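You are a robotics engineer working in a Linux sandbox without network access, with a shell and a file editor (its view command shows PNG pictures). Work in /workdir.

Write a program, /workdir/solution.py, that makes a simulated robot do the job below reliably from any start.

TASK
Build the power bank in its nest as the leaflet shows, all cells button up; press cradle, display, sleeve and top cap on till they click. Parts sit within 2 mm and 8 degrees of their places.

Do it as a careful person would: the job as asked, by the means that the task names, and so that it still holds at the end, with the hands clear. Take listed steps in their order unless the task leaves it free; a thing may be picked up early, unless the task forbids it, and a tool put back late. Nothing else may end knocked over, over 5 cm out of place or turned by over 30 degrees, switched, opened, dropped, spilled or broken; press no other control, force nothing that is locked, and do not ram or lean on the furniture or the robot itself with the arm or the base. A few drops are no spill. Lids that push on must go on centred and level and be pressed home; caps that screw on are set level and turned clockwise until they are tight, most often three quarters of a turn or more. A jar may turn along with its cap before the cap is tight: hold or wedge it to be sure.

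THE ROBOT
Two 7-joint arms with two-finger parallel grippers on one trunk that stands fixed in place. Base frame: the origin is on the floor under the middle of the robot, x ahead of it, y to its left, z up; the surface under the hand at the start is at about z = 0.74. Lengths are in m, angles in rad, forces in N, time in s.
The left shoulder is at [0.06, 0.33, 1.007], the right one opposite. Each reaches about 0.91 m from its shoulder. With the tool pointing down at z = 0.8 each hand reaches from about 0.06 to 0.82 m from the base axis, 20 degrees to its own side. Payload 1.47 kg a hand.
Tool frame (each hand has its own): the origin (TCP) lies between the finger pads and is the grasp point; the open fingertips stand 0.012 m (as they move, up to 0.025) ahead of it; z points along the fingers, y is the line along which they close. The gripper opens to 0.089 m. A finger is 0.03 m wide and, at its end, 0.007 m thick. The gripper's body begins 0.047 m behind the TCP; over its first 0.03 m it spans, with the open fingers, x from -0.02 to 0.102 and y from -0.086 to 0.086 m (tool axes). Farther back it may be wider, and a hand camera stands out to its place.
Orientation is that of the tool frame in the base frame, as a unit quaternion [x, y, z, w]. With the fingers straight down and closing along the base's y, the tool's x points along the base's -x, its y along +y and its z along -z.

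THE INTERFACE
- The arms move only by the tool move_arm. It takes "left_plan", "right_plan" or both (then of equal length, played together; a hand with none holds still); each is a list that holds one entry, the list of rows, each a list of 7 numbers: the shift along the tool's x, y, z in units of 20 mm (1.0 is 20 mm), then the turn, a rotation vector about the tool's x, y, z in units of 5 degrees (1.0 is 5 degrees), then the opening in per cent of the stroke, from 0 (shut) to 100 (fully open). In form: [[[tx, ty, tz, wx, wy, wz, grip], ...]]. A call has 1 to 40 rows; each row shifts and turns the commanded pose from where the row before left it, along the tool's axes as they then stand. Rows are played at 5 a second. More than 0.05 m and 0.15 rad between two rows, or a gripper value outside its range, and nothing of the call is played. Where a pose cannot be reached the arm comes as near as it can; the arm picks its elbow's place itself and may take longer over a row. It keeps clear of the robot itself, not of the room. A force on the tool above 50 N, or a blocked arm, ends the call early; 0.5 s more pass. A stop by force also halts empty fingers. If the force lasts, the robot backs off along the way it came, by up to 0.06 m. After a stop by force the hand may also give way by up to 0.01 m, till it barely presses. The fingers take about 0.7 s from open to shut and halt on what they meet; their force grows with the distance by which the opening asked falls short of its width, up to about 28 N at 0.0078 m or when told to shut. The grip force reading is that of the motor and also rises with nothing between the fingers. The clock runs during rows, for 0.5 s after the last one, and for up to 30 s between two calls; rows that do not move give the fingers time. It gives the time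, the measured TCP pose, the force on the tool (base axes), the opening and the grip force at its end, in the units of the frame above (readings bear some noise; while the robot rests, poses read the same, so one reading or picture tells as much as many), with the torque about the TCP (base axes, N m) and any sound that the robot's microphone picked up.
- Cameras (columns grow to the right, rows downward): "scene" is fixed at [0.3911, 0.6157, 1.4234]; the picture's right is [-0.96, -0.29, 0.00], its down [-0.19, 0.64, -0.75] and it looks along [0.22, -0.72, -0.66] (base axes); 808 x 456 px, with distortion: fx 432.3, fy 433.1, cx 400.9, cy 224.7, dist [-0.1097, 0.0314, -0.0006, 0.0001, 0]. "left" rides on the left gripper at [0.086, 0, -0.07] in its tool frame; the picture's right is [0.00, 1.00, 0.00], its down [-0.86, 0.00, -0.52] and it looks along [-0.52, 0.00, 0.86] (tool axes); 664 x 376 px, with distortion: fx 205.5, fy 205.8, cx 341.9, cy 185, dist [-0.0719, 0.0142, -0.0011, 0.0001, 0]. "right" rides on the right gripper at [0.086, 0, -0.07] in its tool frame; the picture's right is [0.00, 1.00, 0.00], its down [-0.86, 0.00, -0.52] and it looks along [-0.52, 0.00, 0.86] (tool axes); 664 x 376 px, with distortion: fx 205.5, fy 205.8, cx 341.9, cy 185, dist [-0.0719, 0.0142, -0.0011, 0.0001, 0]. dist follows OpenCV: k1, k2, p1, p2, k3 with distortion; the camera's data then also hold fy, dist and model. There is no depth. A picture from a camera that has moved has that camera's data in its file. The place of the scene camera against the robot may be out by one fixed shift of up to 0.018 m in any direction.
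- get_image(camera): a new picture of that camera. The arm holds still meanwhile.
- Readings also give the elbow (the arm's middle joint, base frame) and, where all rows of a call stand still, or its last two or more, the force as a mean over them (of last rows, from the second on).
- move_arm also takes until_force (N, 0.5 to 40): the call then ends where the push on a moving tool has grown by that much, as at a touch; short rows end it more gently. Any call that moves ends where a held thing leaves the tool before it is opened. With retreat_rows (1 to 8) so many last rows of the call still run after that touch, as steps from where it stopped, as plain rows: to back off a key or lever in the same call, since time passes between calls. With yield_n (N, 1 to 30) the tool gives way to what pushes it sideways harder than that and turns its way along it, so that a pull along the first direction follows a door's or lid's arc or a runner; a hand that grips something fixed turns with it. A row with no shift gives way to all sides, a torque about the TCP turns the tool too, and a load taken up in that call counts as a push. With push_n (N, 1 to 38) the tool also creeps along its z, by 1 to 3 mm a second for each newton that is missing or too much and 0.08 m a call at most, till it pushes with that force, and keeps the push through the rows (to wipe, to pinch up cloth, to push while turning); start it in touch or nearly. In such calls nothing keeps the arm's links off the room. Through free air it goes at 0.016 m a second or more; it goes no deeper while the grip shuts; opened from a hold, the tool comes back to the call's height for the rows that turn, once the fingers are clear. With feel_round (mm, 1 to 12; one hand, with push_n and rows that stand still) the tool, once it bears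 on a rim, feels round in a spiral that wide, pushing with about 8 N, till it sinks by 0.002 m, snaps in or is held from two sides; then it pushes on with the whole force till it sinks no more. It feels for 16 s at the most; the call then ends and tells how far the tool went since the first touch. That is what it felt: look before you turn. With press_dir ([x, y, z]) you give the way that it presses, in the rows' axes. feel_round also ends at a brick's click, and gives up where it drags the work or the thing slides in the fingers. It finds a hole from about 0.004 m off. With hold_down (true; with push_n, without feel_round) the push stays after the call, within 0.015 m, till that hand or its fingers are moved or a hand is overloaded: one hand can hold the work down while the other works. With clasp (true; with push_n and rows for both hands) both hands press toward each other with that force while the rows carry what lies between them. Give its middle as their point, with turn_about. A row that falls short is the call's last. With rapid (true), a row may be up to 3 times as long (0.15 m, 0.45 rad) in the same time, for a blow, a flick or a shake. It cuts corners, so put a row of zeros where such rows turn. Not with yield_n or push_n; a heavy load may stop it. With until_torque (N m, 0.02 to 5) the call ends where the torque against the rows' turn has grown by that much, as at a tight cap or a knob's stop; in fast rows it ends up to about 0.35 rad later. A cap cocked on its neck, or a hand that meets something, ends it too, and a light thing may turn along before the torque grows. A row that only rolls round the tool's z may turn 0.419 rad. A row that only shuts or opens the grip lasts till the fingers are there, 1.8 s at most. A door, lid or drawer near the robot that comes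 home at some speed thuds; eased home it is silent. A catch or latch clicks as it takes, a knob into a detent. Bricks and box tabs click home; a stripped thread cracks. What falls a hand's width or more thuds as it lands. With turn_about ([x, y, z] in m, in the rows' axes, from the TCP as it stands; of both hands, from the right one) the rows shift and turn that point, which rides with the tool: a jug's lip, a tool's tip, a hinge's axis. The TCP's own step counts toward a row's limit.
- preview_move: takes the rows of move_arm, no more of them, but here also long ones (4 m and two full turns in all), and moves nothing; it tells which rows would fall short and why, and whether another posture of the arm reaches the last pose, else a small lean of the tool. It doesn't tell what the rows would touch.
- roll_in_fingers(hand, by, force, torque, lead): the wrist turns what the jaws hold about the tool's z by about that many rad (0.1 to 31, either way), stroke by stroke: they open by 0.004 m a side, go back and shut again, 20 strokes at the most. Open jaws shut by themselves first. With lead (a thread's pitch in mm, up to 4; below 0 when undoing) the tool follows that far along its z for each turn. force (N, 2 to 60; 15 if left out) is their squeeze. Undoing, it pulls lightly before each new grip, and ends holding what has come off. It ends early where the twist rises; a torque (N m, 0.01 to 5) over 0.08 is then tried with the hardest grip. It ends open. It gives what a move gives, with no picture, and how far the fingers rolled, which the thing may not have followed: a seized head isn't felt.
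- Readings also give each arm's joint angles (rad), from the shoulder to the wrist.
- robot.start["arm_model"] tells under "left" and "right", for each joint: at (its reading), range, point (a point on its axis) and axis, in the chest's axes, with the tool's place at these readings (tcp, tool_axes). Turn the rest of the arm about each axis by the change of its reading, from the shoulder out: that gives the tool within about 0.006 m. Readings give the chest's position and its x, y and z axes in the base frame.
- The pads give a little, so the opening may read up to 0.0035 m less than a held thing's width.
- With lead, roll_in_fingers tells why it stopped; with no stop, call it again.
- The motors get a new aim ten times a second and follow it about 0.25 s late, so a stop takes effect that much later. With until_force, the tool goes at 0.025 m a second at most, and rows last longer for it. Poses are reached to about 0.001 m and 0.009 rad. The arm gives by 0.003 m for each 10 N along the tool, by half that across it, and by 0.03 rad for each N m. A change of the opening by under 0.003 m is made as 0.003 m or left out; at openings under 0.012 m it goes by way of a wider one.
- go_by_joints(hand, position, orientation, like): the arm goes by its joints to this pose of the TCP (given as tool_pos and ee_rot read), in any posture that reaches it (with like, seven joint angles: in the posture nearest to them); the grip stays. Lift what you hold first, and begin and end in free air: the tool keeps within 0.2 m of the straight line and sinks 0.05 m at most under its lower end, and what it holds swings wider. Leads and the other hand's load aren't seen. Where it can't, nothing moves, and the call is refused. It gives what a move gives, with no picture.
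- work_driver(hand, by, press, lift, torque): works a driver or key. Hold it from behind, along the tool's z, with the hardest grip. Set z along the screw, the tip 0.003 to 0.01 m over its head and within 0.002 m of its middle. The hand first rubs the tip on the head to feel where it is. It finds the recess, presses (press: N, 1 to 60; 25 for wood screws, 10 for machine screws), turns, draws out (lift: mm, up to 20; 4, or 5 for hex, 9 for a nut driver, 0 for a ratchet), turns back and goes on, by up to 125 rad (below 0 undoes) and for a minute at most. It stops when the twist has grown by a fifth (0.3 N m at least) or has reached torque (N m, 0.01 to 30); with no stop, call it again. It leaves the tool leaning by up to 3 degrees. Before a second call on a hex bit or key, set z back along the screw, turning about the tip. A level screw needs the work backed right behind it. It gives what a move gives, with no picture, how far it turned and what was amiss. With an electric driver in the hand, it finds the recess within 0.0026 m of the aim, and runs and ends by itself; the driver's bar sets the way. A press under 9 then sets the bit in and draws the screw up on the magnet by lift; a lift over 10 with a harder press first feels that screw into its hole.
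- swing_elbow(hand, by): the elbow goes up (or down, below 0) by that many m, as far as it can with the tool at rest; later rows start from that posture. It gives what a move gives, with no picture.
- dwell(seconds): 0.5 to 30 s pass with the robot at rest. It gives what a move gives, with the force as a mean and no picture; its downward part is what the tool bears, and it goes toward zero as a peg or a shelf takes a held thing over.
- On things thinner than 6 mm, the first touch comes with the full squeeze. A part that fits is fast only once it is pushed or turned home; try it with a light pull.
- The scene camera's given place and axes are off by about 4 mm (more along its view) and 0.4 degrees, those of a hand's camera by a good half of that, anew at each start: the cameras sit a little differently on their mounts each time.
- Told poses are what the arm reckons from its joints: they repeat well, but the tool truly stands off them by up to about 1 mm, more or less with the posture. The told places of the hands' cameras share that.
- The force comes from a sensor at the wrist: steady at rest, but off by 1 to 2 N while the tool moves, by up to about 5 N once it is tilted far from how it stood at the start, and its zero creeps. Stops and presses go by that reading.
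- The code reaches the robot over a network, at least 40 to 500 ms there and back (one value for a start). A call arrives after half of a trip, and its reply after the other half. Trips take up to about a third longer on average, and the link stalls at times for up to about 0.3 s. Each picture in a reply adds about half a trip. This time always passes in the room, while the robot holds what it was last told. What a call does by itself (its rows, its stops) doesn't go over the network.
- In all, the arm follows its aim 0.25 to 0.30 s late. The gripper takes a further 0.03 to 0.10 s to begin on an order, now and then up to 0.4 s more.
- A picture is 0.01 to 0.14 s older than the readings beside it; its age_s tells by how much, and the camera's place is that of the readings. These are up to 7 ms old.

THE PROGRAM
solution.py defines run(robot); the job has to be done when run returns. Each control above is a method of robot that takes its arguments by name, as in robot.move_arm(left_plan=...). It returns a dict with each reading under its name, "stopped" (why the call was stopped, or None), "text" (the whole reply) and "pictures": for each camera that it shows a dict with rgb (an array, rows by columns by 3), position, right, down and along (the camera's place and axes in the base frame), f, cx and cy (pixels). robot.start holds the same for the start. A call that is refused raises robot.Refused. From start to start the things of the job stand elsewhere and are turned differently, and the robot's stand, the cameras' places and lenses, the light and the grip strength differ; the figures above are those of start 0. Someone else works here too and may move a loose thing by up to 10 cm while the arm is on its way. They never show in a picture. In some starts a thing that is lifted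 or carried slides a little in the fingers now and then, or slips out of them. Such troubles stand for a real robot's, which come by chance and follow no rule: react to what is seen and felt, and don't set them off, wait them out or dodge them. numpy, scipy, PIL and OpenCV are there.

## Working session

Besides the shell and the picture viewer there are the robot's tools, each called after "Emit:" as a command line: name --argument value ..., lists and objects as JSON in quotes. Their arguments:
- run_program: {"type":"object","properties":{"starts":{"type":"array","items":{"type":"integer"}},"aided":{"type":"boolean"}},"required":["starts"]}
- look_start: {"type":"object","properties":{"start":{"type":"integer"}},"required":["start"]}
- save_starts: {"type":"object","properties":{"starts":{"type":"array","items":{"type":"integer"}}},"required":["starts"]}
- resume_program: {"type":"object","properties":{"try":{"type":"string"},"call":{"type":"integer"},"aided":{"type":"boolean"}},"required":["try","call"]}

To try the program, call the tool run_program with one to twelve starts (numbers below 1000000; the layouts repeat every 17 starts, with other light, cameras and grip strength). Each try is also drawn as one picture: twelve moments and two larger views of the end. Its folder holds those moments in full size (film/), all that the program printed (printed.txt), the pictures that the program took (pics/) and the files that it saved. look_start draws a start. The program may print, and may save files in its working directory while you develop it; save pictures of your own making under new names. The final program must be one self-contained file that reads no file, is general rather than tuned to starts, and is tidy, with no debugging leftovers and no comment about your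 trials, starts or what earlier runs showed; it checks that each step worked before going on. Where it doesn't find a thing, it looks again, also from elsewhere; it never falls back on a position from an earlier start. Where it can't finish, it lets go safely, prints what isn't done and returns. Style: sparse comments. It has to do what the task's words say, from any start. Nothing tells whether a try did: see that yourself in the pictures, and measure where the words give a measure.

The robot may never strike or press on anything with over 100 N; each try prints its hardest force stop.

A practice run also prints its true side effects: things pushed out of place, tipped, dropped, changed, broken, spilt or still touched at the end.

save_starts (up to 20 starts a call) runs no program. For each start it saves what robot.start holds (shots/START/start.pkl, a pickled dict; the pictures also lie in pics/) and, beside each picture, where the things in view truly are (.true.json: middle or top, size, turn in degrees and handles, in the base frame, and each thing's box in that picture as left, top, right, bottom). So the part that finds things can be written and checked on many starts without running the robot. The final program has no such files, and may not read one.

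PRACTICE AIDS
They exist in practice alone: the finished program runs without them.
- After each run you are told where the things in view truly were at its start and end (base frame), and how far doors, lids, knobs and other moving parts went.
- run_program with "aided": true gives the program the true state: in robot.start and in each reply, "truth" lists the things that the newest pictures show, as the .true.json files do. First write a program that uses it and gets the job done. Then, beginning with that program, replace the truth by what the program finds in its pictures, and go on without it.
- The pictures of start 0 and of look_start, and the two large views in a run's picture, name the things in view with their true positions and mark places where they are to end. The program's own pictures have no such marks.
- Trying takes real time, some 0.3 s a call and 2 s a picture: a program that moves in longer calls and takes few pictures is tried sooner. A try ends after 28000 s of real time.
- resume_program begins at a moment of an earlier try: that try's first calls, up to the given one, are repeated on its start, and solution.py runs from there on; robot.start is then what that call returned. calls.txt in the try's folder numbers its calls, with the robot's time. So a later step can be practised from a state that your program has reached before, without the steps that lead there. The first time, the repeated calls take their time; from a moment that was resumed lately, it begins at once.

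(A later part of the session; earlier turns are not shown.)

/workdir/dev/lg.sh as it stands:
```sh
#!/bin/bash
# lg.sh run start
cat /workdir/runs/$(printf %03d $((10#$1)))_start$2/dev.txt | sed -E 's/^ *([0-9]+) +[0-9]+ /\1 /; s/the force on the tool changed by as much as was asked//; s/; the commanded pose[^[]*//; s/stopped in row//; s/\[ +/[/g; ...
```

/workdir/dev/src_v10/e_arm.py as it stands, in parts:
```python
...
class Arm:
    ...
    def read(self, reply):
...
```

Emit:
run_program --starts '[105,106,107,108,109,110,111,112,113,114,115,116]'

```text
start 105: the program ran to its end; ended at 1231 s after 681 calls; force stops 0; side effects: none; picture: runs/046_start105/film.png
truly, at the start (base frame, m): contact plate middle [0.495, 0.095, 0.755], turned -90.0 degrees; lithium cell middle [0.571, 0.04, 0.778], turned -30.0 degrees; lithium cell middle [0.548, 0.088, 0.778], turned -88.0 degrees; lithium cell middle [0.699, 0.077, 0.778], turned -116.0 degrees; lithium cell middle [0.622, -0.334, 0.778], turned 42.0 degrees; lithium cell middle [0.69, 0.004, 0.778], turned 117.0 degrees; lithium cell middle [0.564, -0.166, 0.778], turned 149.0 degrees; lithium cell middle [0.614, -0.187, 0.778], turned 80.0 degrees; lithium cell middle [0.581, -0.42, 0.749], turned 177.0 degrees; cell spacer middle [0.65, 0.095, 0.756], turned -90.0 degrees; contact bar middle [0.485, 0.22, 0.758], turned -90.0 degrees; contact bar middle [0.53, 0.22, 0.758], turned -90.0 degrees; charging board middle [0.6, 0.22, 0.76], turned -90.0 degrees; power button cap middle [0.723, 0.01, 0.751], turned 56.0 degrees; cell cradle middle [0.68, -0.083, 0.76], turned 179.0 degrees; charge display middle [0.718, 0.318, 0.745], turned 83.0 degrees
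truly, at the end (base frame, m): charging board middle [0.57, -0.035, 0.837], turned -90.0 degrees; power button cap middle [0.57, -0.064, 0.838], turned 22.0 degrees; charge display middle [0.57, -0.041, 0.838], turned -90.0 degrees; metal sleeve middle [0.571, -0.035, 0.797], turned 90.0 degrees; top cap middle [0.571, -0.035, 0.841], turned -90.0 degrees
the sleeve was missed; looking again
the sleeve does not go in; looking again
the top cap is not home; looking again
the power bank is built

start 106: the program ran to its end; ended at 908 s after 499 calls; force stops 0; side effects: none; picture: runs/046_start106/film.png
truly, at the start (base frame, m): contact plate middle [0.545, 0.045, 0.755], turned -90.0 degrees; lithium cell middle [0.775, -0.095, 0.778], turned 146.0 degrees; lithium cell middle [0.761, -0.001, 0.778], turned -5.0 degrees; lithium cell middle [0.786, -0.193, 0.778], turned -55.0 degrees; lithium cell middle [0.692, -0.359, 0.778], turned 8.0 degrees; lithium cell middle [0.753, -0.134, 0.778], turned 126.0 degrees; lithium cell middle [0.623, -0.222, 0.778], turned 160.0 degrees; lithium cell middle [0.718, -0.127, 0.778], turned 13.0 degrees; lithium cell middle [0.606, -0.321, 0.778], turned -102.0 degrees; cell spacer middle [0.747, 0.129, 0.756], turned -40.0 degrees; contact bar middle [0.535, 0.17, 0.758], turned -90.0 degrees; contact bar middle [0.58, 0.17, 0.758], turned -90.0 degrees; charging board middle [0.65, 0.17, 0.76], turned -90.0 degrees; power button cap middle [0.688, -0.081, 0.751], turned 153.0 degrees; cell cradle middle [0.642, 0.059, 0.76], turned 158.0 degrees; charge display middle [0.646, 0.236, 0.751], turned 112.0 degrees
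truly, at the end (base frame, m): cell spacer middle [0.62, -0.085, 0.825], turned -90.0 degrees; charging board middle [0.62, -0.085, 0.837], turned -90.0 degrees; cell cradle middle [0.62, -0.085, 0.77], turned 90.0 degrees; charge display middle [0.62, -0.091, 0.838], turned 89.0 degrees; metal sleeve middle [0.62, -0.085, 0.797], turned 90.0 degrees; top cap middle [0.62, -0.085, 0.841], turned -90.0 degrees
the spacer has moved; looking again
the power bank is built

start 107: the program ran to its end; ended at 1447 s after 738 calls; force stops 0; side effects: none; picture: runs/046_start107/film.png
truly, at the start (base frame, m): contact plate middle [0.495, 0.145, 0.755], turned -90.0 degrees; lithium cell middle [0.629, 0.067, 0.778], turned -111.0 degrees; lithium cell middle [0.655, 0.01, 0.778], turned 27.0 degrees; lithium cell middle [0.578, -0.192, 0.778], turned 16.0 degrees; lithium cell middle [0.595, -0.284, 0.778], turned 51.0 degrees; lithium cell middle [0.621, -0.038, 0.778], turned -157.0 degrees; lithium cell middle [0.721, 0.029, 0.778], turned 168.0 degrees; lithium cell middle [0.734, -0.133, 0.778], turned -132.0 degrees; lithium cell middle [0.701, -0.251, 0.778], turned -141.0 degrees; cell spacer middle [0.654, 0.119, 0.756], turned -8.0 degrees; contact bar middle [0.485, 0.27, 0.758], turned -90.0 degrees; contact bar middle [0.53, 0.27, 0.758], turned -90.0 degrees; charging board middle [0.6, 0.27, 0.76], turned -90.0 degrees; power button cap middle [0.7, 0.206, 0.751], turned 96.0 degrees; cell cradle middle [0.57, 0.145, 0.76], turned -90.0 degrees; charge display middle [0.724, 0.284, 0.751], turned 171.0 degrees
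truly, at the end (base frame, m): charging board middle [0.57, 0.015, 0.837], turned -90.0 degrees; power button cap middle [0.57, -0.014, 0.838], turned 52.0 degrees; charge display middle [0.57, 0.009, 0.838], turned 90.0 degrees; metal sleeve middle [0.57, 0.015, 0.797], turned 90.0 degrees; top cap middle [0.57, 0.015, 0.841], turned -90.0 degrees
the cell slipped out of the fingers; looking again
the cell slipped out of the fingers; looking again
the cell slipped out of the fingers; looking again
the cell slipped out of the fingers; looking again
the cell slipped out of the fingers; looking again
the power bank is built

start 108: the program ran to its end; ended at 761 s after 431 calls; force stops 0; side effects: none; picture: runs/046_start108/film.png
truly, at the start (base frame, m): contact plate middle [0.495, 0.195, 0.755], turned -90.0 degrees; lithium cell middle [0.698, 0.216, 0.778], turned -67.0 degrees; lithium cell middle [0.715, 0.063, 0.778], turned -131.0 degrees; lithium cell middle [0.59, -0.033, 0.778], turned 87.0 degrees; lithium cell middle [0.614, -0.232, 0.778], turned -30.0 degrees; lithium cell middle [0.677, 0.022, 0.778], turned 168.0 degrees; lithium cell middle [0.723, -0.009, 0.778], turned -115.0 degrees; lithium cell middle [0.578, -0.08, 0.778], turned 116.0 degrees; lithium cell middle [0.658, -0.255, 0.778], turned 108.0 degrees; cell spacer middle [0.651, 0.136, 0.756], turned 93.0 degrees; contact bar middle [0.485, 0.32, 0.758], turned -90.0 degrees; contact bar middle [0.53, 0.32, 0.758], turned -90.0 degrees; charging board middle [0.6, 0.32, 0.76], turned -90.0 degrees; cell cradle middle [0.57, 0.195, 0.76], turned -90.0 degrees; charge display middle [0.651, 0.319, 0.751], turned -166.0 degrees; metal sleeve middle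 [0.445, 0.039, 0.769], turned 170.0 degrees
truly, at the end (base frame, m): lithium cell middle [0.56, 0.034, 0.791], turned 19.0 degrees; lithium cell middle [0.581, 0.034, 0.791], turned 123.0 degrees; cell spacer middle [0.571, 0.065, 0.825], turned 90.0 degrees; charging board middle [0.571, 0.065, 0.837], turned -90.0 degrees; cell cradle middle [0.57, 0.065, 0.77], turned -90.0 degrees; metal sleeve middle [0.57, 0.065, 0.797], turned 90.0 degrees; top cap middle [0.57, 0.065, 0.841], turned -90.0 degrees
the power bank is built

start 109: the program ran to its end; ended at 749 s after 479 calls; force stops 0; side effects: none; picture: runs/046_start109/film.png
truly, at the start (base frame, m): contact plate middle [0.495, 0.195, 0.755], turned -90.0 degrees; lithium cell middle [0.682, 0.147, 0.778], turned -170.0 degrees; lithium cell middle [0.608, -0.038, 0.778], turned 54.0 degrees; lithium cell middle [0.589, -0.134, 0.778], turned 159.0 degrees; lithium cell middle [0.584, -0.18, 0.778], turned 116.0 degrees; lithium cell middle [0.7, 0.183, 0.778], turned 116.0 degrees; lithium cell middle [0.737, -0.041, 0.778], turned -132.0 degrees; lithium cell middle [0.619, -0.009, 0.778], turned 18.0 degrees; lithium cell middle [0.719, -0.256, 0.778], turned 4.0 degrees; cell spacer middle [0.613, 0.215, 0.756], turned -32.0 degrees; contact bar middle [0.485, 0.32, 0.758], turned -90.0 degrees; contact bar middle [0.53, 0.32, 0.758], turned -90.0 degrees; charging board middle [0.6, 0.32, 0.76], turned -90.0 degrees; cell cradle middle [0.696, 0.073, 0.76], turned 7.0 degrees; charge display middle [0.641, 0.4, 0.751], turned -166.0 degrees; metal sleeve middle [0.411, -0.005, 0.767], turned -173.0 degrees
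truly, at the end (base frame, m): charging board middle [0.57, 0.065, 0.837], turned -91.0 degrees; power button cap middle [0.57, 0.036, 0.838], turned -138.0 degrees; charge display middle [0.57, 0.059, 0.838], turned 90.0 degrees; metal sleeve middle [0.57, 0.065, 0.797], turned 90.0 degrees; top cap middle [0.57, 0.065, 0.841], turned -90.0 degrees
the power bank is built

start 110: the program ran to its end; ended at 1170 s after 609 calls; force stops 0; side effects: none; picture: runs/046_start110/film.png
truly, at the start (base frame, m): contact plate middle [0.545, 0.095, 0.755], turned -90.0 degrees; lithium cell middle [0.786, -0.137, 0.778], turned 116.0 degrees; lithium cell middle [0.789, -0.183, 0.778], turned -142.0 degrees; lithium cell middle [0.644, -0.201, 0.778], turned -144.0 degrees; lithium cell middle [0.7, -0.261, 0.778], turned -90.0 degrees; lithium cell middle [0.632, -0.158, 0.778], turned 171.0 degrees; lithium cell middle [0.709, -0.096, 0.778], turned 75.0 degrees; lithium cell middle [0.775, -0.038, 0.778], turned -56.0 degrees; lithium cell middle [0.663, -0.362, 0.778], turned 7.0 degrees; cell spacer middle [0.738, 0.039, 0.756], turned 45.0 degrees; contact bar middle [0.535, 0.22, 0.758], turned -90.0 degrees; contact bar middle [0.58, 0.22, 0.758], turned -90.0 degrees; charging board middle [0.65, 0.22, 0.76], turned -90.0 degrees; cell cradle middle [0.644, 0.074, 0.76], turned 70.0 degrees; charge display middle [0.759, 0.29, 0.751], turned 44.0 degrees; metal sleeve middle [0.505, -0.145, 0.769], turned 57.0 degrees
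truly, at the end (base frame, m): metal sleeve middle [0.62, -0.034, 0.797], turned 90.0 degrees; top cap middle [0.62, -0.034, 0.841], turned -90.0 degrees
the cell slipped out of the fingers; looking again
the contact bar slipped out of the fingers; looking again
the top cap slipped out of the fingers; looking again
the power bank is built

start 111: the program ran to its end; ended at 684 s after 439 calls; force stops 0; side effects: none; picture: runs/046_start111/film.png
truly, at the start (base frame, m): contact plate middle [0.495, 0.095, 0.755], turned -90.0 degrees; lithium cell middle [0.602, -0.176, 0.778], turned 123.0 degrees; lithium cell middle [0.566, -0.253, 0.778], turned -76.0 degrees; lithium cell middle [0.654, -0.034, 0.778], turned 113.0 degrees; lithium cell middle [0.596, -0.291, 0.778], turned 165.0 degrees; lithium cell middle [0.717, 0.073, 0.778], turned 141.0 degrees; lithium cell middle [0.626, -0.246, 0.778], turned -157.0 degrees; lithium cell middle [0.7, -0.027, 0.778], turned -41.0 degrees; lithium cell middle [0.706, -0.338, 0.778], turned -69.0 degrees; cell spacer middle [0.654, 0.077, 0.756], turned 101.0 degrees; contact bar middle [0.485, 0.22, 0.758], turned -90.0 degrees; contact bar middle [0.53, 0.22, 0.758], turned -90.0 degrees; charging board middle [0.6, 0.22, 0.76], turned -90.0 degrees; cell cradle middle [0.549, 0.117, 0.76], turned -90.0 degrees; charge display middle [0.565, 0.31, 0.749], turned -136.0 degrees; metal sleeve middle [0.508, -0.149, 0.769], turned 2.0 degrees
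truly, at the end (base frame, m): metal sleeve middle [0.57, -0.034, 0.797], turned 90.0 degrees; top cap middle [0.57, -0.034, 0.841], turned -90.0 degrees
the power bank is built

start 112: the program ran to its end; ended at 998 s after 521 calls; force stops 0; side effects: none; picture: runs/046_start112/film.png
truly, at the start (base frame, m): contact plate middle [0.495, 0.145, 0.755], turned -90.0 degrees; lithium cell middle [0.673, -0.21, 0.781], turned 20.0 degrees; lithium cell middle [0.605, -0.117, 0.778], turned 24.0 degrees; lithium cell middle [0.731, -0.098, 0.778], turned 130.0 degrees; lithium cell middle [0.731, -0.28, 0.778], turned -61.0 degrees; lithium cell middle [0.643, 0.057, 0.778], turned -56.0 degrees; lithium cell middle [0.573, -0.195, 0.778], turned 29.0 degrees; lithium cell middle [0.732, -0.183, 0.778], turned -69.0 degrees; lithium cell middle [0.559, -0.28, 0.778], turned 131.0 degrees; cell spacer middle [0.703, 0.177, 0.756], turned 147.0 degrees; contact bar middle [0.485, 0.27, 0.758], turned -90.0 degrees; contact bar middle [0.53, 0.27, 0.758], turned -90.0 degrees; charging board middle [0.6, 0.27, 0.76], turned -90.0 degrees; power button cap middle [0.642, -0.019, 0.751], turned -10.0 degrees; cell cradle middle [0.572, 0.166, 0.76], turned 47.0 degrees; charge display middle [0.597, 0.354, 0.751], turned -142.0 degrees
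truly, at the end (base frame, m): charging board middle [0.572, 0.014, 0.838], turned -90.0 degrees; power button cap middle [0.572, -0.015, 0.838], turned -91.0 degrees; charge display middle [0.572, 0.008, 0.838], turned 90.0 degrees; metal sleeve middle [0.571, 0.014, 0.797], turned 90.0 degrees; top cap middle [0.571, 0.014, 0.841], turned -90.0 degrees
the cradle has moved; looking again
the power bank is built

start 113: the program ran to its end; ended at 1272 s after 604 calls; force stops 0; side effects: none; picture: runs/046_start113/film.png
truly, at the start (base frame, m): contact plate middle [0.495, 0.095, 0.755], turned -90.0 degrees; lithium cell middle [0.698, -0.074, 0.778], turned -65.0 degrees; lithium cell middle [0.67, -0.027, 0.778], turned 118.0 degrees; lithium cell middle [0.564, -0.251, 0.778], turned -117.0 degrees; lithium cell middle [0.642, -0.335, 0.778], turned 79.0 degrees; lithium cell middle [0.692, 0.016, 0.778], turned 20.0 degrees; lithium cell middle [0.643, -0.07, 0.778], turned -130.0 degrees; lithium cell middle [0.717, -0.03, 0.778], turned -160.0 degrees; lithium cell middle [0.606, -0.32, 0.778], turned -101.0 degrees; cell spacer middle [0.69, 0.087, 0.756], turned 170.0 degrees; contact bar middle [0.485, 0.22, 0.758], turned -90.0 degrees; contact bar middle [0.53, 0.22, 0.758], turned -90.0 degrees; charging board middle [0.6, 0.22, 0.76], turned -90.0 degrees; power button cap middle [0.617, -0.009, 0.751], turned -63.0 degrees; cell cradle middle [0.589, 0.123, 0.76], turned 108.0 degrees; charge display middle [0.704, 0.222, 0.751], turned 148.0 degrees
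truly, at the end (base frame, m): charging board middle [0.57, -0.035, 0.837], turned -90.0 degrees; charge display middle [0.57, -0.041, 0.838], turned 89.0 degrees; metal sleeve middle [0.571, -0.035, 0.797], turned 90.0 degrees; top cap middle [0.571, -0.035, 0.841], turned -90.0 degrees
the contact plate does not go in; looking again
the power bank is built

start 114: the program ran to its end; ended at 928 s after 464 calls; force stops 0; side effects: none; picture: runs/046_start114/film.png
truly, at the start (base frame, m): contact plate middle [0.495, 0.145, 0.755], turned -90.0 degrees; lithium cell middle [0.556, -0.083, 0.778], turned -123.0 degrees; lithium cell middle [0.762, -0.024, 0.77], turned -13.0 degrees; lithium cell middle [0.574, -0.139, 0.778], turned 155.0 degrees; lithium cell middle [0.687, -0.26, 0.778], turned 178.0 degrees; lithium cell middle [0.688, 0.074, 0.778], turned -128.0 degrees; lithium cell middle [0.638, -0.04, 0.778], turned 47.0 degrees; lithium cell middle [0.738, 0.045, 0.778], turned -179.0 degrees; lithium cell middle [0.598, -0.268, 0.778], turned -55.0 degrees; cell spacer middle [0.701, 0.184, 0.756], turned -36.0 degrees; contact bar middle [0.485, 0.27, 0.758], turned -90.0 degrees; contact bar middle [0.53, 0.27, 0.758], turned -90.0 degrees; charging board middle [0.6, 0.27, 0.76], turned -90.0 degrees; power button cap middle [0.649, 0.071, 0.751], turned 156.0 degrees; cell cradle middle [0.57, 0.145, 0.76], turned -90.0 degrees; charge display middle [0.655, 0.281, 0.751], turned -173.0 degrees
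truly, at the end (base frame, m): contact plate middle [0.57, 0.015, 0.757], turned -90.0 degrees; lithium cell middle [0.56, 0.046, 0.791], turned 45.0 degrees; cell spacer middle [0.57, 0.015, 0.825], turned -90.0 degrees; contact bar middle [0.56, 0.015, 0.828], turned -90.0 degrees; charging board middle [0.569, 0.015, 0.837], turned -90.0 degrees; power button cap middle [0.57, -0.013, 0.838], turned 67.0 degrees; cell cradle middle [0.57, 0.015, 0.77], turned -90.0 degrees; charge display middle [0.569, 0.009, 0.838], turned 91.0 degrees; metal sleeve middle [0.57, 0.015, 0.797], turned 90.0 degrees; top cap middle [0.57, 0.015, 0.841], turned -90.0 degrees
the power bank is built

start 115: the program ran to its end; ended at 908 s after 538 calls; force stops 0; side effects: none; picture: runs/046_start115/film.png
truly, at the start (base frame, m): contact plate middle [0.545, 0.045, 0.755], turned -90.0 degrees; lithium cell middle [0.626, -0.19, 0.778], turned 23.0 degrees; lithium cell middle [0.64, -0.249, 0.778], turned -82.0 degrees; lithium cell middle [0.759, -0.131, 0.778], turned 54.0 degrees; lithium cell middle [0.643, -0.392, 0.778], turned -3.0 degrees; lithium cell middle [0.707, -0.073, 0.778], turned -50.0 degrees; lithium cell middle [0.66, -0.301, 0.778], turned -15.0 degrees; lithium cell middle [0.716, -0.017, 0.778], turned 75.0 degrees; lithium cell middle [0.783, -0.321, 0.778], turned -123.0 degrees; cell spacer middle [0.744, 0.064, 0.756], turned -115.0 degrees; contact bar middle [0.535, 0.17, 0.758], turned -90.0 degrees; contact bar middle [0.58, 0.17, 0.758], turned -90.0 degrees; charging board middle [0.65, 0.17, 0.76], turned -90.0 degrees; cell cradle middle [0.644, 0.072, 0.76], turned -101.0 degrees; charge display middle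 [0.727, 0.233, 0.751], turned -86.0 degrees; metal sleeve middle [0.457, -0.186, 0.767], turned 85.0 degrees
truly, at the end (base frame, m): cell spacer middle [0.62, -0.085, 0.825], turned -90.0 degrees; charging board middle [0.62, -0.085, 0.837], turned -90.0 degrees; power button cap middle [0.619, -0.114, 0.838], turned -85.0 degrees; cell cradle middle [0.62, -0.085, 0.77], turned -90.0 degrees; charge display middle [0.62, -0.091, 0.838], turned -91.0 degrees; metal sleeve middle [0.62, -0.085, 0.797], turned 90.0 degrees; top cap middle [0.62, -0.085, 0.841], turned -90.0 degrees
the cradle has moved; looking again
the cell slipped out of the fingers; looking again
the power bank is built

start 116: the program ran to its end; ended at 720 s after 476 calls; force stops 0; side effects: none; picture: runs/046_start116/film.png
truly, at the start (base frame, m): contact plate middle [0.495, 0.095, 0.755], turned -90.0 degrees; lithium cell middle [0.734, 0.079, 0.778], turned -127.0 degrees; lithium cell middle [0.725, -0.051, 0.778], turned 130.0 degrees; lithium cell middle [0.58, -0.126, 0.778], turned 54.0 degrees; lithium cell middle [0.7, -0.343, 0.778], turned -163.0 degrees; lithium cell middle [0.622, -0.258, 0.778], turned -154.0 degrees; lithium cell middle [0.718, -0.104, 0.778], turned 72.0 degrees; lithium cell middle [0.636, 0.022, 0.778], turned -157.0 degrees; lithium cell middle [0.754, -0.324, 0.772], turned 111.0 degrees; cell spacer middle [0.634, -0.055, 0.756], turned 89.0 degrees; contact bar middle [0.485, 0.22, 0.758], turned -90.0 degrees; contact bar middle [0.53, 0.22, 0.758], turned -90.0 degrees; charging board middle [0.6, 0.22, 0.76], turned -90.0 degrees; power button cap middle [0.581, 0.159, 0.751], turned -46.0 degrees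; cell cradle middle [0.57, 0.095, 0.76], turned -90.0 degrees; charge display middle [0.579, 0.302, 0.751], turned -42.0 degrees
truly, at the end (base frame, m): lithium cell middle [0.56, -0.066, 0.791], turned -161.0 degrees; lithium cell middle [0.581, -0.065, 0.791], turned 106.0 degrees; cell spacer middle [0.571, -0.035, 0.825], turned 90.0 degrees; charging board middle [0.571, -0.035, 0.837], turned -90.0 degrees; cell cradle middle [0.57, -0.035, 0.77], turned -90.0 degrees; charge display middle [0.571, -0.041, 0.838], turned -90.0 degrees; metal sleeve middle [0.57, -0.035, 0.797], turned 90.0 degrees
the contact bar slipped out of the fingers; looking again
the power bank is built
```

```bash
cd /workdir; W=130 dev/lg.sh 46 116 | tail -32; ls runs/046_start116/film; python3 -c "
import cv2; im=cv2.imread('runs/046_start116/film.png'); print(im.shape)"
```

```text
423 offered 0.64 [-0.5 0.04 0.56 0.02 0.19 0.06] [-0.2 1. -0.8]
425 gripped 46.8 [0.41 0.23 0.55] [-0.1 1.2 -0.6]
425 taken True [-0.1 1.2 -0.6]
427 received 0.72 [-0.74 -0.06 -0.28 0.14 0.36 0.38]
434 in hand sleeve [0.61 0.59 0.59 0.57 0.58 0.52 0.55 0.51] [-0.03 -0.15 0.11 -0.06 0.08 0.05]
434 track spacer 0.53 [0.47 -0.32 0. 0.] [0.54 0.88 -0.39]
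436 in hand sleeve [0.62 0.57 0.58 0.56 0.56 0.52 0.53 0.5] [-0.08 0.09 0.08 0.02 -0.03 -0.08]
437 lower [-0.32 0.51 25.54] [-0.8 0.5 -1.]
438 FEEL [0.18 1.31 0.64] [-0.9 -0.4 0.] : it sank and bears again, or is held from
439 push [571.37 -23.02 3.34] 0.4 [-1.6 -0.1 4.9] 0 
440 push [571.57 -22.92 3.14] 0.6 [-1.9 0.9 9.5] 0 
441 >>> heard: snap
441 push [570.87 -22.92 2.14] 0.4 [0.1 -0.2 11.7] 1 
443 == STEP 17 top cap cpu 103
443 grasp right direct 1.0 [-0. 0. 29.05] 0 47
448 sight top cap 0.63 [-0.14 0.29 -0.01 -0. 0. -0.06] [527.94 -229.91 752.99] 0.0 1
450 last look 0.67 [0.39 0.5 -0.1 -0.13 0.3 0.06]
452 gripped 46.8 [0.22 -0.12 -0.03] [-0.2 0.3 -0.1]
457 in hand top cap [0.64 0.62 0.62 0.59 0.59 0.57 0.56 0.54] [-0.3 -0.03 0.01 0.09 0.46 -0.17]
457 track spacer 0.5 [0.17 -0.42 -0.02 -0.03] [0.71 0.46 -0.43]
459 lower [-0.12 0.06 1.79] [-0.4 0.1 0.7]
462 inspect top cap 0.59 [-0.59 -0.04 2.14 0.13 0.11 -0.16] 0.49
464 inspect top cap 0.57 [-0.39 -0.02 1.91 -0.05 0.13 -0.11] 0.49
466 TOUCH [0.12 0.73 1.94] [-0.2 -0.2 0.6]
467 push [570.9 -34.1 4.74] 0.2 [-0.4 0. 4.9] 0 
468 push [570.7 -34.5 4.54] 0.4 [0.2 0.9 9.5] 0 
469 push [571.1 -34.8 4.24] 0.2 [-1.3 -0.3 15.2] 0 
470 push [570.9 -34.7 4.14] 0.3 [-0.2 -0.5 18.5] 0 
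471 push [570.7 -34.5 3.94] 0.5 [0.4 -0.2 22.9] 0 
472 >>> heard: snap
472 push [570.5 -34.6 2.94] 0.5 [-0.4 1.1 26.6] 1 
476 END cpu 106
00_0s.png
01_24s.png
02_82s.png
03_107s.png
04_135s.png
05_176s.png
06_232s.png
07_294s.png
08_371s.png
09_467s.png
10_608s.png
11_720s.png
(1000, 1280, 3)
```

View /workdir/runs/046_start116/film.png

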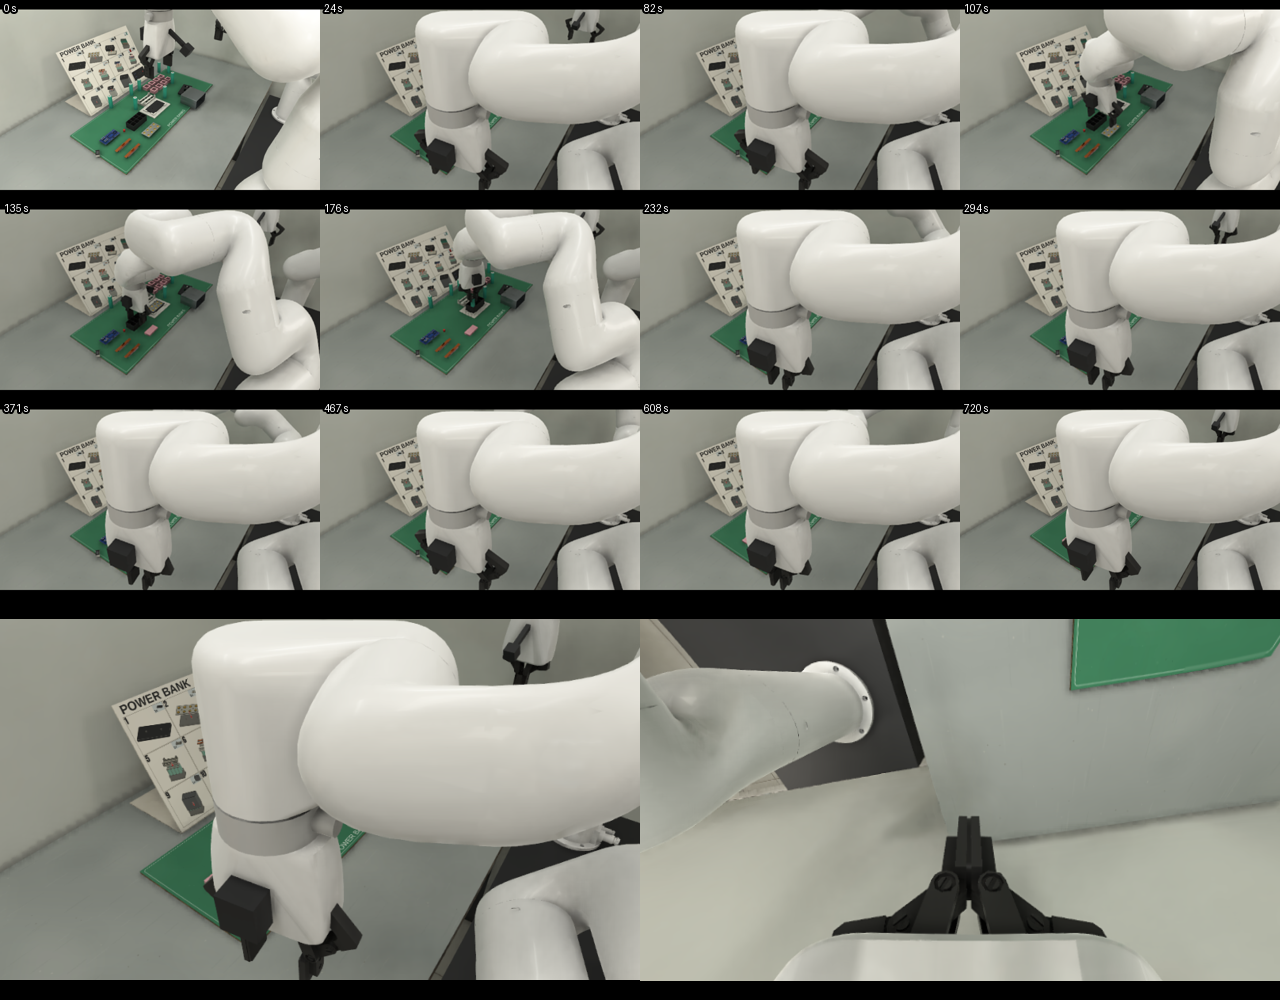

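```bash
cd /workdir; W=140 dev/lg.sh 46 105 | awk '/STEP 16/{f=1} f' | grep -v "push \[" | cut -c1-135
```

```text
382 == STEP 16 sleeve cpu 77
382 grasp right direct 13.8 [-28. 22.86 41.] 0 82
382 grasp left direct 2.1 [8. 0. 85.05] 0 47
389 sight sleeve 0.75 [-1.34 -1.95 0.3 -1.39 -0.27 0.94] [448.66 -188.14 767.14] 88.6 2
391 last look 0.49 [-0.27 -0.02 -1.64 -0. 0.81 -0.12]
391 BOTH 0.65 [0.02 0.11 -0.06 -1.13 0.01 1.]
391 AGAIN 0.5 [0.01 -0.15 -0.28 -0.02 0.19 -0.18]
394 gripped 72.9 [0.31 0.23 0.32] [-0.1 0.3 0.2]
395 TROUBLE the sleeve was missed
430 HUNT sleeve True 0.61 [508.88 -195.02 768.25] 89 [509.85 -194.77 768.1] 90.0
430 == STEP 16 sleeve cpu 134
430 grasp right direct 12.8 [-28. 22.86 41.] 0 82
430 grasp left direct 2.1 [8. 0. 85.05] 0 47
433 sight sleeve 0.56 [-43.45 -0.17 41.61 0. 90.23 0.] [511.64 -196.5 767.93] 90.0 1
433 == STEP 16 sleeve cpu 144
433 grasp right direct 12.6 [-28. 22.86 41.] 0 82
433 grasp left direct 2.1 [8. 0. 85.05] 0 47
436 sight sleeve 0.76 [3.45 -0.2 0.08 -0. -0.22 -0.] [508.93 -198.37 767.9] 90.0 1
438 last look 0.5 [-2.02 -0.09 -0.38 -0.14 0.17 -0.22]
438 BOTH 0.64 [-0.19 -1.38 -0.04 -0.24 0.03 -0.06]
438 AGAIN 0.5 [-0.99 0.52 -0.04 0.05 0.18 0.16]
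442 gripped 81.7 [-0. -0.2 -0.02] [0. -0.1 0.4]
447 in hand sleeve [0.59 0.56 -0.39 -0.41 -0.39 -0.41 0.4 0.38] [-0.27 0.71 -0.18 -0.2 -0.26 -0.1]
450 offered 0.65 [0.96 1.69 -0.67 -0.02 0.35 0.75] [0. 0.3 -0.7]
452 offered 0.66 [0.03 0.11 0.16 0.01 0.04 -0.34] [0.2 0.2 -0.2]
454 gripped 46.8 [-0.36 -0.13 0.2] [-0.5 -0.2 0.]
454 taken True [-0.5 -0.2 0.]
456 received 0.55 [0.29 -0.02 0.03 0.23 -0.28 -0.06]
462 in hand sleeve [0.57 0.54 0.54 0.52 0.52 0.49 0.49 0.46] [-0.17 -0.12 0.05 -0.18 0.11 0.35]
462 track spacer 0.49 [-0.11 -0.13 0.01 -0.03] [0.47 2.04 0.84]
464 in hand sleeve [0.56 0.54 0.55 0.52 0.52 0.5 0.38 0.36] [-0.02 0.01 -0.05 -0.15 -0.08 0.14]
465 lower [0.08 -0.18 78.42] [-0.2 0.3 0.4]
466 FEEL [1.78 -2.18 78.62] [-1.8 1.8 4.7] 
471 in hand sleeve [0.57 0.56 0.56 0.52 0.53 0.5 0.49 0.47] [-0.01 -0.08 0.08 0.07 0.15 -0.05]
471 track spacer 0.49 [-0.31 0.8 0. 0.33] [0.15 2.83 1.17]
473 in hand sleeve [0.59 0.57 0.57 0.55 0.55 0.51 0.38 0.36] [0.06 0.05 -0.24 -0.14 -0.08 0.09]
474 lower [0.49 -0.52 79.18] [-0.5 0.1 0.2]
475 FEEL [-1.01 -0.42 78.88] [-0.3 0.2 2.8] 
480 in hand sleeve [0.58 0.56 0.54 0.53 0.53 0.5 0.49 0.47] [0.01 -0.06 0.14 0.08 0.13 -0.05]
480 track spacer 0.46 [0.68 0.46 0.01 -0.1] [0.81 3.31 1.07]
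482 in hand sleeve [0.6 0.57 0.58 0.55 0.54 0.52 0.4 0.49] [-0.01 0.09 -0.11 -0.09 -0.08 -0.01]
483 lower [0.81 -0.4 78.95] [-0.6 0.2 0.3]
484 FEEL [2.01 0.8 78.25] [-1.3 0. 3.5] 
489 in hand sleeve [0.58 0.55 0.55 0.53 0.53 0.5 0.49 0.46] [0.01 -0.03 0.12 0.06 0.2 -0.07]
489 track spacer 0.44 [-0.84 -0.45 0.01 0.12] [-0.02 2.84 1.19]
491 in hand sleeve [0.59 0.56 0.57 0.54 0.54 0.51 0.4 0.38] [-0.07 0.04 -0.05 -0.11 -0.13 0.01]
492 lower [0. -0.95 78.98] [-0.4 0.3 0.2]
493 FEEL [3.5 -1.65 78.58] [-1.8 1.9 3.6] 
494 TROUBLE the sleeve does not go in
498 in hand sleeve [0.58 0.57 0.57 0.55 0.55 0.51 0.51 0.48] [0.09 -0.01 -0.03 0.15 0.1 -0.26]
500 set down [0.2 -0.25 0.1] [-0.2 0.3 0.1]
535 HUNT sleeve True 0.66 [597.43 112.84 786.19] 180 [597.39 112.86 785.9] 0.0
535 == STEP 16 sleeve cpu 212
535 grasp left direct 0.9 [-0. 0. 85.05] 0 47
538 sight sleeve 0.64 [-0.17 -0.27 -0.28 -0. -0. -0.14] [597.11 112.71 785.62] 0.0 1
540 last look 0.5 [0.6 0.13 -0.06 0.11 -0.59 0.29]
542 gripped 46.8 [0.63 0.06 0.05] [-0.3 0.7 -0.1]
547 in hand sleeve [0.58 0.55 0.55 0.53 0.52 0.48 0.49 0.46] [0.17 -0.14 0.18 -0.37 0.3 0.16]
547 track spacer 0.46 [0.11 -0.36 -0. 0.02] [0.1 2.48 1.21]
549 in hand sleeve [0.65 0.61 0.61 0.59 0.59 0.56 0.56 0.52] [-0.03 0.01 0.02 0.09 0.03 0.06]
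550 lower [0.28 0.39 27.7] [-0.9 0.4 -0.1]
551 FEEL [-1.92 -0.01 1.4] [-0.4 0.1 0.6] : it sank and bears again, or is held from
567 >>> heard: snap
570 == STEP 17 top cap cpu 215
570 grasp right STAGE 14.5 [43.34 0. 26.81] 20 47
575 sight top cap 0.53 [-0.18 -0.23 0.04 -0. 0. -0.17] [496.18 -28.75 751.42] 0.0 1
577 last look 0.52 [0.45 0.4 0.23 0.06 0.17 0.24]
579 gripped 47.3 [-0.05 0.18 -0.64] [0.4 -0.2 1.7]
584 in hand top cap [0.64 0.62 0.62 0.59 0.59 0.57 0.56 0.53] [-0.2 -0.02 -0.18 -0.19 0.49 1.19]
586 set down [-0.09 -0.26 -0.59] [0.1 0.2 0.7]
587 == STEP 17 top cap cpu 234
587 grasp right direct 0.6 [-0. 0. 29.05] 0 47
590 sight top cap 0.52 [0.44 -0.61 0.05 -0. -0. -0.18] [516.31 -246.86 751.44] 0.0 1
592 last look 0.51 [-0.05 0.21 -0.02 0.04 0.08 0.06]
594 gripped 46.8 [-0.08 0.09 0.25] [-0.2 0.4 0.4]
599 in hand top cap [0.59 0.56 -0.4 -0.42 -0.4 -0.42 -0.4 -0.42] [-0.04 0.09 -0.17 -0.06 0.09 0.23]
599 track spacer 0.45 [0.16 -0.29 -0.02 -0.65] [0.27 2.19 0.55]
601 lower [-0.29 0.11 3.87] [0.1 0.6 0.7]
602 FEEL [-3.09 -0.49 2.07] [1.6 1.6 0.8] ): it sank and bears again, or is held fro
607 in hand top cap [0.55 0.53 -0.43 -0.45 -0.43 -0.45 -0.43 -0.45] [0.08 -0.01 -0.13 -0.08 0.13 -0.01]
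607 track spacer 0.47 [0.19 -0.94 -0.03 0.1] [0.47 1.25 0.66]
609 lower [0.02 0.15 4.1] [-0.4 0.2 0.8]
610 FEEL [1.42 -0.45 1.1] [1.4 2. 1.2] ): it sank and bears again, or is held fro
613 inspect top cap 0.52 [-0.74 2.56 2.28 0.01 1.48 0.29] 0.41
616 inspect top cap 0.55 [-0.03 2.66 1.26 -0.01 0.83 0.07] 0.4
616 TROUBLE the top cap is not home
642 == STEP 17 top cap cpu 241
646 inspect top cap 0.53 [0.02 2.66 1.61 0.03 -2.19 -0.26] 0.5
648 inspect top cap 0.52 [0.07 2.64 1.66 0.28 -2.25 -0.25] 0.49
648 grasp right direct 1.6 [-0. 0. 29.05] 2 47
655 sight top cap 0.57 [-0.93 -0.28 -0.13 -0.59 2.9 0.33] [572.98 -35.31 840.69] 0.7 2
657 last look 0.52 [-0.28 0.23 -0. -0.03 0.66 0.31]
659 gripped 46.8 [0.04 -0.04 0.06] [0.7 0.3 0.5]
662 in hand top cap [0.53 0.51 0.52 0.49 0.49 0.47 0.46 0.43] [0.16 0.03 0.09 -0.14 0.44 0.37]
662 track spacer 0.44 [0.29 -0.04 -0.02 0.07] [0.76 1.21 0.72]
664 lower [-0.7 0.28 4.11] [-0.5 1.5 0.3]
665 FEEL [0.4 0.08 2.31] [-2.8 2.4 5.] 
668 inspect top cap 0.54 [0.43 -0.35 2.13 -0.41 0.32 -0.64] 0.47
671 inspect top cap 0.54 [-0.08 -0.31 2.91 -0.44 0.92 -0.59] 0.52
673 TOUCH [-0.13 0.53 1.76] [0.2 0.4 0.9]
677 >>> heard: snap
681 END cpu 250
```

```bash
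cd /workdir; W=140 dev/lg.sh 46 113 | awk '/STEP 1 /{exit} 1' | cut -c1-135
```

```text
1 elbow [27.27 -5.5 2.29 113.1 0.17 72.42 -150.4] 
2 elbow [41.83 -32.77 -21.77 123.47 -11.57 87.38 -156.3] 
36 nest right [570.05 -34.41 745.71] -89.91
44 nest left [570.11 -34.85 746.2] -89.94
44 == STEP 0 contact plate cpu 21
44 grasp left direct 1.7 [-0. 0. 22.23] 0 38
47 sight contact plate 0.79 [0.54 0.1 -0.01 0. 0. 0.25] [495.25 95.48 755.45] 0.0 1
49 last look 0.76 [-0.22 -0.14 0.01 0.01 0.26 -0.06]
52 gripped 38.3 [0.43 -0.19 -0.37] [0.3 -0.1 0.]
55 in hand contact plate [0.66 0.63 0.64 0.61 0.6 0.58 -0.6 -0.61] [-0.28 -0.07 -0.05 1.62 -0.08 -0.01]
55 track base 0.77 [0.34 0.3 0.06 -0.01] [0.34 0.3 -0.01]
57 in hand contact plate [0.68 0.66 0.66 0.64 0.63 0.6 -0.53 -0.72] [0. 0.05 -0.07 0.7 -0.44 0.06]
58 lower [0.6 -0.37 3.23] [-0.1 0.2 0.3]
59 FEEL [-6. 3.83 3.73] [-1.4 -1. 4.9] 
64 in hand contact plate [0.65 0.62 0.62 0.6 0.6 0.57 -0.61 -0.64] [0.03 0.01 0. 0.06 0.61 -0.07]
64 track base 0.76 [-0.34 -0.19 0.39 -0.04] [0.01 0.12 -0.05]
66 in hand contact plate [0.69 0.66 0.66 0.64 0.63 0.61 -0.5 -0.73] [-0.01 -0.01 -0.06 0.15 -0.38 0.]
67 lower [0.23 -0.25 3.48] [-0.1 0.2 0.1]
68 FEEL [-7.37 0.05 3.68] [0.5 0.2 4.7] 
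73 in hand contact plate [0.66 0.63 0.64 -0.36 0.61 -0.36 -0.62 -0.62] [-0.16 -0. -0.04 0.07 0.35 0.]
73 track base 0.78 [0.42 -0.01 0.11 -0.08] [0.43 0.11 -0.14]
75 in hand contact plate [0.68 0.66 -0.32 -0.34 -0.32 -0.34 -0.53 -0.57] [-0.01 0.01 -0.07 0.2 -0.36 0.]
76 lower [0.89 -0.31 3.2] [0.2 -0.2 0.3]
77 FEEL [-6.11 -3.61 3.6] [1.3 -0.4 3.6] 
82 in hand contact plate [0.66 0.63 -0.34 -0.37 -0.34 -0.37 -0.61 -0.64] [-0.01 0. -0.05 -0.24 -0.05 0.06]
82 track base 0.78 [-0.07 -0.17 0.38 0.09] [0.36 -0.06 -0.04]
84 in hand contact plate [0.69 0.67 -0.31 -0.33 -0.31 -0.33 -0.51 -0.74] [0.01 -0. -0.06 0.22 -0.4 -0.02]
85 lower [-0.04 -0.45 3.71] [0.2 -0.1 0.2]
86 FEEL [-2.54 4.55 3.81] [-0.5 0.2 -0.3] 
87 TROUBLE the contact plate does not go in
91 in hand contact plate [0.65 0.62 -0.35 -0.37 -0.35 -0.37 -0.6 -0.62] [0.01 -0.03 -0.05 -0.49 0.12 0.06]
93 set down [0.15 0.01 0.55] [0.1 -0.2 0.]
128 HUNT contact plate True 0.77 [495.37 94.69 755.28] 0 [495.22 94.46 755.46] 0.0
128 == STEP 0 contact plate cpu 38
128 grasp left direct 1.7 [-0. 0. 22.23] 0 38
131 sight contact plate 0.79 [0.11 -0.16 -0.03 -0. 0. -0.04] [495.39 94.57 755.44] 0.0 1
133 last look 0.75 [-0.06 -0.21 0.06 0.02 0.14 -0.05]
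135 gripped 38.3 [-0.08 -0.06 -0.17] [0.1 0.6 0.2]
138 in hand contact plate [0.65 0.62 0.62 0.6 0.59 0.57 -0.61 -0.64] [0.02 -0.09 0.02 0.13 0.15 -0.06]
138 track base 0.79 [0.57 1.07 0.25 0.19] [0.93 1.02 0.15]
140 in hand contact plate [0.68 0.65 0.65 0.62 0.62 0.6 -0.56 -0.75] [-0.04 0.01 -0. -0.1 -0.41 0.03]
141 lower [0.54 -0.17 4.18] [-0.1 0.2 0.7]
142 FEEL [-1.96 1.73 2.28] [1.3 -1.3 0.5] : it sank and bears again, or is held from
145 track base 0.7 [-0.6 -1.26 0.05 -0.11] [0.33 -0.24 0.03]
145 inspect contact plate 0.75 [-0.65 -0.49 0.27 0.2 -0.71 -0.21] 0.72
```

```bash
cd /workdir; cat > dev/ins.py <<'E'
import glob,re,sys,collections
import numpy as np
nums=lambda s:[float(x) for x in re.findall(r'-?\d+\.?\d*',s)]
kind=sys.argv[1]; runs=sys.argv[2].split(',')
for n in runs:
  for d in sorted(glob.glob('/workdir/runs/%03d_*'%int(n)),key=lambda d:int(d.split('start')[-1])):
    try: L=open(d+'/dev.txt').read().split('\n')
    except FileNotFoundError: continue
    cur=None; out=[]
    for l in L:
        if '== STEP' in l: cur=' '.join(l.split()[5:-2])
        if cur!=kind: continue
        b=re.findall(r'\[([^\]]*)\]',l)
        if ' grasp ' in l: h=l.split()[3][0]
        if ' track ' in l: tr=nums(b[1])
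        if ' lower ' in l: out.append('%s t(%.1f %.1f %.1f) L%.1f'%(h,*tr,nums(b[0])[2]))
        if ' FEEL ' in l: out.append('F(%.1f %.1f %.1f)'%tuple(nums(b[0])))
        if 'TROUBLE' in l: out.append('!')
        if ' inspect ' in l: out.append('I(%.1f %.1f %.1f y%.1f)'%tuple(np.array(nums(b[0]))[[0,1,2,5]]))
    print(d.split('/')[-1].replace('_start','/'),' '.join(out)[:230])
E
python3 dev/ins.py "contact plate" 32,33,42,46
```

```text
032/68 l t(0.5 0.2 -0.2) L2.7 I(0.1 0.3 1.0 y-0.1)
032/69 l t(0.1 -0.2 -0.1) L2.6 I(-0.6 -0.3 -0.1 y0.0)
032/70 l t(0.1 0.3 -0.2) L3.3 F(0.8 4.1 3.1) l t(0.2 -0.7 -0.2) L3.6 F(-6.3 4.0 4.1) l t(0.5 -0.2 -0.1) L4.0 F(5.0 2.4 2.9) l t(0.1 -0.1 -0.3) L3.9 F(-3.9 6.0 4.2) ! l t(0.6 0.4 -0.2) L2.1 I(-0.1 -0.1 -0.0 y-0.0)
032/71 l t(0.6 0.1 -0.3) L2.7 I(0.4 0.3 0.2 y-0.2)
032/72 r t(-0.1 0.5 0.0) L3.3 F(-0.5 -0.8 1.6) I(0.2 -0.2 -0.3 y0.4)
032/73 l t(0.6 0.4 0.1) L3.1 F(2.5 8.8 4.1) l t(0.7 -0.4 -0.0) L3.1 F(0.3 0.7 3.1) I(-0.7 0.1 -0.1 y-0.9)
032/74 l t(0.1 0.1 0.2) L2.9 I(-0.3 -0.2 0.1 y-0.0)
032/75 l t(0.3 0.3 -0.2) L2.5 I(0.1 -0.2 0.1 y-0.3)
032/76 ! l t(0.4 0.6 0.1) L2.0 I(0.0 0.3 0.2 y-0.1)
032/77 ! l t(0.1 -0.0 -0.1) L2.3 I(0.3 0.2 0.1 y0.3)
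032/79 l t(0.1 0.3 0.1) L2.9 I(-0.0 0.2 0.5 y0.2)
032/80 l t(0.4 0.3 0.2) L1.9 I(0.2 -0.3 0.3 y-0.1)
033/71 l t(0.5 -0.0 -0.3) L3.1 F(0.6 6.1 3.7) l t(0.3 -0.2 -0.0) L4.1 F(-7.4 0.7 3.6) l t(0.5 -0.1 -0.2) L3.4 F(-0.4 -0.3 3.4) l t(0.3 -0.2 0.0) L4.3 F(0.0 0.5 3.5) I(0.4 -0.1 0.2 y0.8)
033/75 l t(0.3 0.0 -0.2) L2.4 I(-0.1 -0.0 -0.1 y0.1)
033/81 r t(-0.3 0.1 0.0) L2.4 I(-0.1 -0.1 -0.4 y-0.1)
033/82 ! ! ! ! ! ! ! !
033/83 l t(0.6 0.4 -0.1) L2.5 I(0.6 0.2 0.7 y0.1)
033/84 l t(0.5 0.0 -0.1) L2.9 I(0.3 0.0 0.2 y0.2)
033/85 l t(-0.4 -0.3 -0.0) L1.6 I(0.1 -0.3 0.2 y0.3)
033/86 l t(0.3 -0.1 -0.1) L2.1 I(0.0 -0.4 0.1 y0.1)
033/87 l t(0.2 -0.0 0.3) L2.2 I(0.3 -0.3 0.8 y-0.2)
033/88 l t(0.5 -0.1 -0.3) L2.6 I(0.3 -0.3 0.2 y-0.3)
033/89 r t(-0.1 0.4 -0.0) L3.3 F(0.6 0.1 1.9) I(-0.5 0.4 0.1 y0.1)
033/90 ! l t(0.1 -0.1 -0.3) L2.5 I(-0.0 0.1 -0.0 y0.0)
042/93 l t(0.6 -0.3 -0.0) L2.6 I(-0.2 -0.0 -0.1 y0.0)
042/94 l t(0.1 0.1 0.0) L2.7 I(-0.0 0.2 -0.2 y-0.3)
042/95 l t(0.1 0.0 -0.1) L2.7 I(0.0 0.1 -0.1 y-0.0)
042/96 l t(-0.2 0.1 0.0) L3.5 F(-0.5 -0.6 2.3) I(0.3 -0.5 0.1 y-0.1)
042/97 l t(0.3 0.7 -0.0) L3.5 F(-1.5 -0.4 2.3) I(-0.4 -0.5 -0.3 y-0.2)
042/98 r t(-0.2 0.1 0.0) L2.7 I(0.1 -0.3 -0.4 y-0.1)
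042/99 l t(0.4 -0.1 -0.1) L2.3 I(-0.3 -0.1 -0.5 y-0.2)
042/100 l t(-0.1 0.0 -0.0) L2.9 I(0.2 -0.1 -0.0 y-0.4)
042/101 l t(0.6 -0.0 -0.1) L2.4 I(0.2 0.3 0.3 y0.0)
042/102 l t(0.0 0.4 0.2) L2.3 I(-0.7 0.3 0.2 y-0.1)
042/103 l t(0.5 0.4 -0.0) L2.8 I(-0.3 0.2 0.0 y-0.1)
042/104 l t(0.2 0.1 0.2) L2.3 I(0.0 -0.1 0.7 y0.1)
046/105 l t(0.3 -0.0 -0.3) L2.0 I(0.0 -0.4 0.5 y-0.1)
046/106 r t(-0.9 -0.3 -0.0) L2.6 I(-0.5 -0.2 0.0 y-0.5)
046/107 l t(0.0 0.5 0.1) L2.0 I(-0.3 0.1 0.2 y-0.0)
046/108 l t(0.3 -0.1 0.0) L3.0 I(-0.0 -0.2 0.3 y0.2)
046/109 l t(-0.0 0.0 -0.1) L2.4 I(-0.3 0.2 0.1 y0.0)
046/110 l t(0.7 0.4 -0.0) L2.7 I(0.6 0.0 0.2 y0.4)
046/111 l t(0.2 0.2 0.1) L2.4 I(0.3 -0.2 -0.2 y-0.4)
046/112 l t(-0.1 0.2 0.1) L3.0 I(0.2 -0.2 -0.6 y0.4)
046/113 l t(0.3 0.3 -0.0) L3.2 F(-6.0 3.8 3.7) l t(0.0 0.1 -0.1) L3.5 F(-7.4 0.1 3.7) l t(0.4 0.1 -0.1) L3.2 F(-6.1 -3.6 3.6) l t(0.4 -0.1 -0.0) L3.7 F(-2.5 4.5 3.8) ! l t(0.9 1.0 0.1) L4.2 F(-2.0 1.7 2.3) I(-0.7 -0.5 0.3 y-0.2)
046/114 l t(0.6 -0.0 -0.1) L2.6 I(0.2 -0.0 0.4 y0.1)
046/115 r t(-0.0 -0.1 -0.0) L2.2 I(-0.1 -0.3 -0.4 y-0.3)
046/116 l t(0.3 0.2 -0.1) L2.1 I(0.7 -0.2 1.0 y0.2)
```

```bash
cd /workdir; W=140 dev/lg.sh 46 105 | grep -E "nest|STEP 1[0-7]|track (spacer|charging)|FEEL|RUB|snap" | awk '/STEP 16/{exit} 1' | cut -c1-110
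```

```text
36 nest right [569.28 -35.15 744.9] -89.97
44 nest left [569.75 -34.69 746.3] -90.04
87 >>> heard: snap
255 == STEP 10 spacer cpu 65
271 == STEP 11 contact bar cpu 67
283 track spacer 0.54 [-0.08 -0.08 -0.15 -0.2] [0.08 0.29 -0.23]
287 FEEL [-0.15 -1.21 -1.38] [0. 0.8 3.4] 
290 track spacer 0.59 [-0.22 -0.4 -0.04 0.12] [-0.14 -0.11 -0.12]
290 == STEP 12 contact bar cpu 69
302 track spacer 0.6 [0.17 -0.16 -0.11 -0.08] [0.03 -0.27 -0.19]
306 FEEL [-0.01 1.08 4.82] [0.1 0.9 4.3] 
311 track spacer 0.58 [0.05 0.82 -0.04 -0.98] [0.08 0.54 -1.17]
315 FEEL [2.56 -1.22 0.1] [-0.1 2.3 4.3] 
318 track spacer 0.55 [0.49 0.01 -0.04 0.72] [0.57 0.54 -0.45]
321 track spacer 0.54 [-0.11 0.49 -0.17 0.25] [0.47 1.03 -0.2]
323 == STEP 13 charging board cpu 72
337 track spacer 0.5 [-0.07 0.17 -0.09 0.06] [0.4 1.2 -0.15]
343 track spacer 0.45 [0.18 0.97 0.01 1.02] [0.58 2.16 0.87]
343 == STEP 14 display cpu 74
355 track charging board 0.38 [-0.78 0.35 0.09 0.35] [0.18 1.73 -0.14]
361 >>> heard: snap
363 == STEP 15 button cpu 75
375 track charging board 0.43 [0.01 -0.46 0.04 -0.24] [0.19 1.27 -0.38]
382 track charging board 0.4 [0.18 -1.02 0.09 0.14] [0.36 0.24 -0.24]
```

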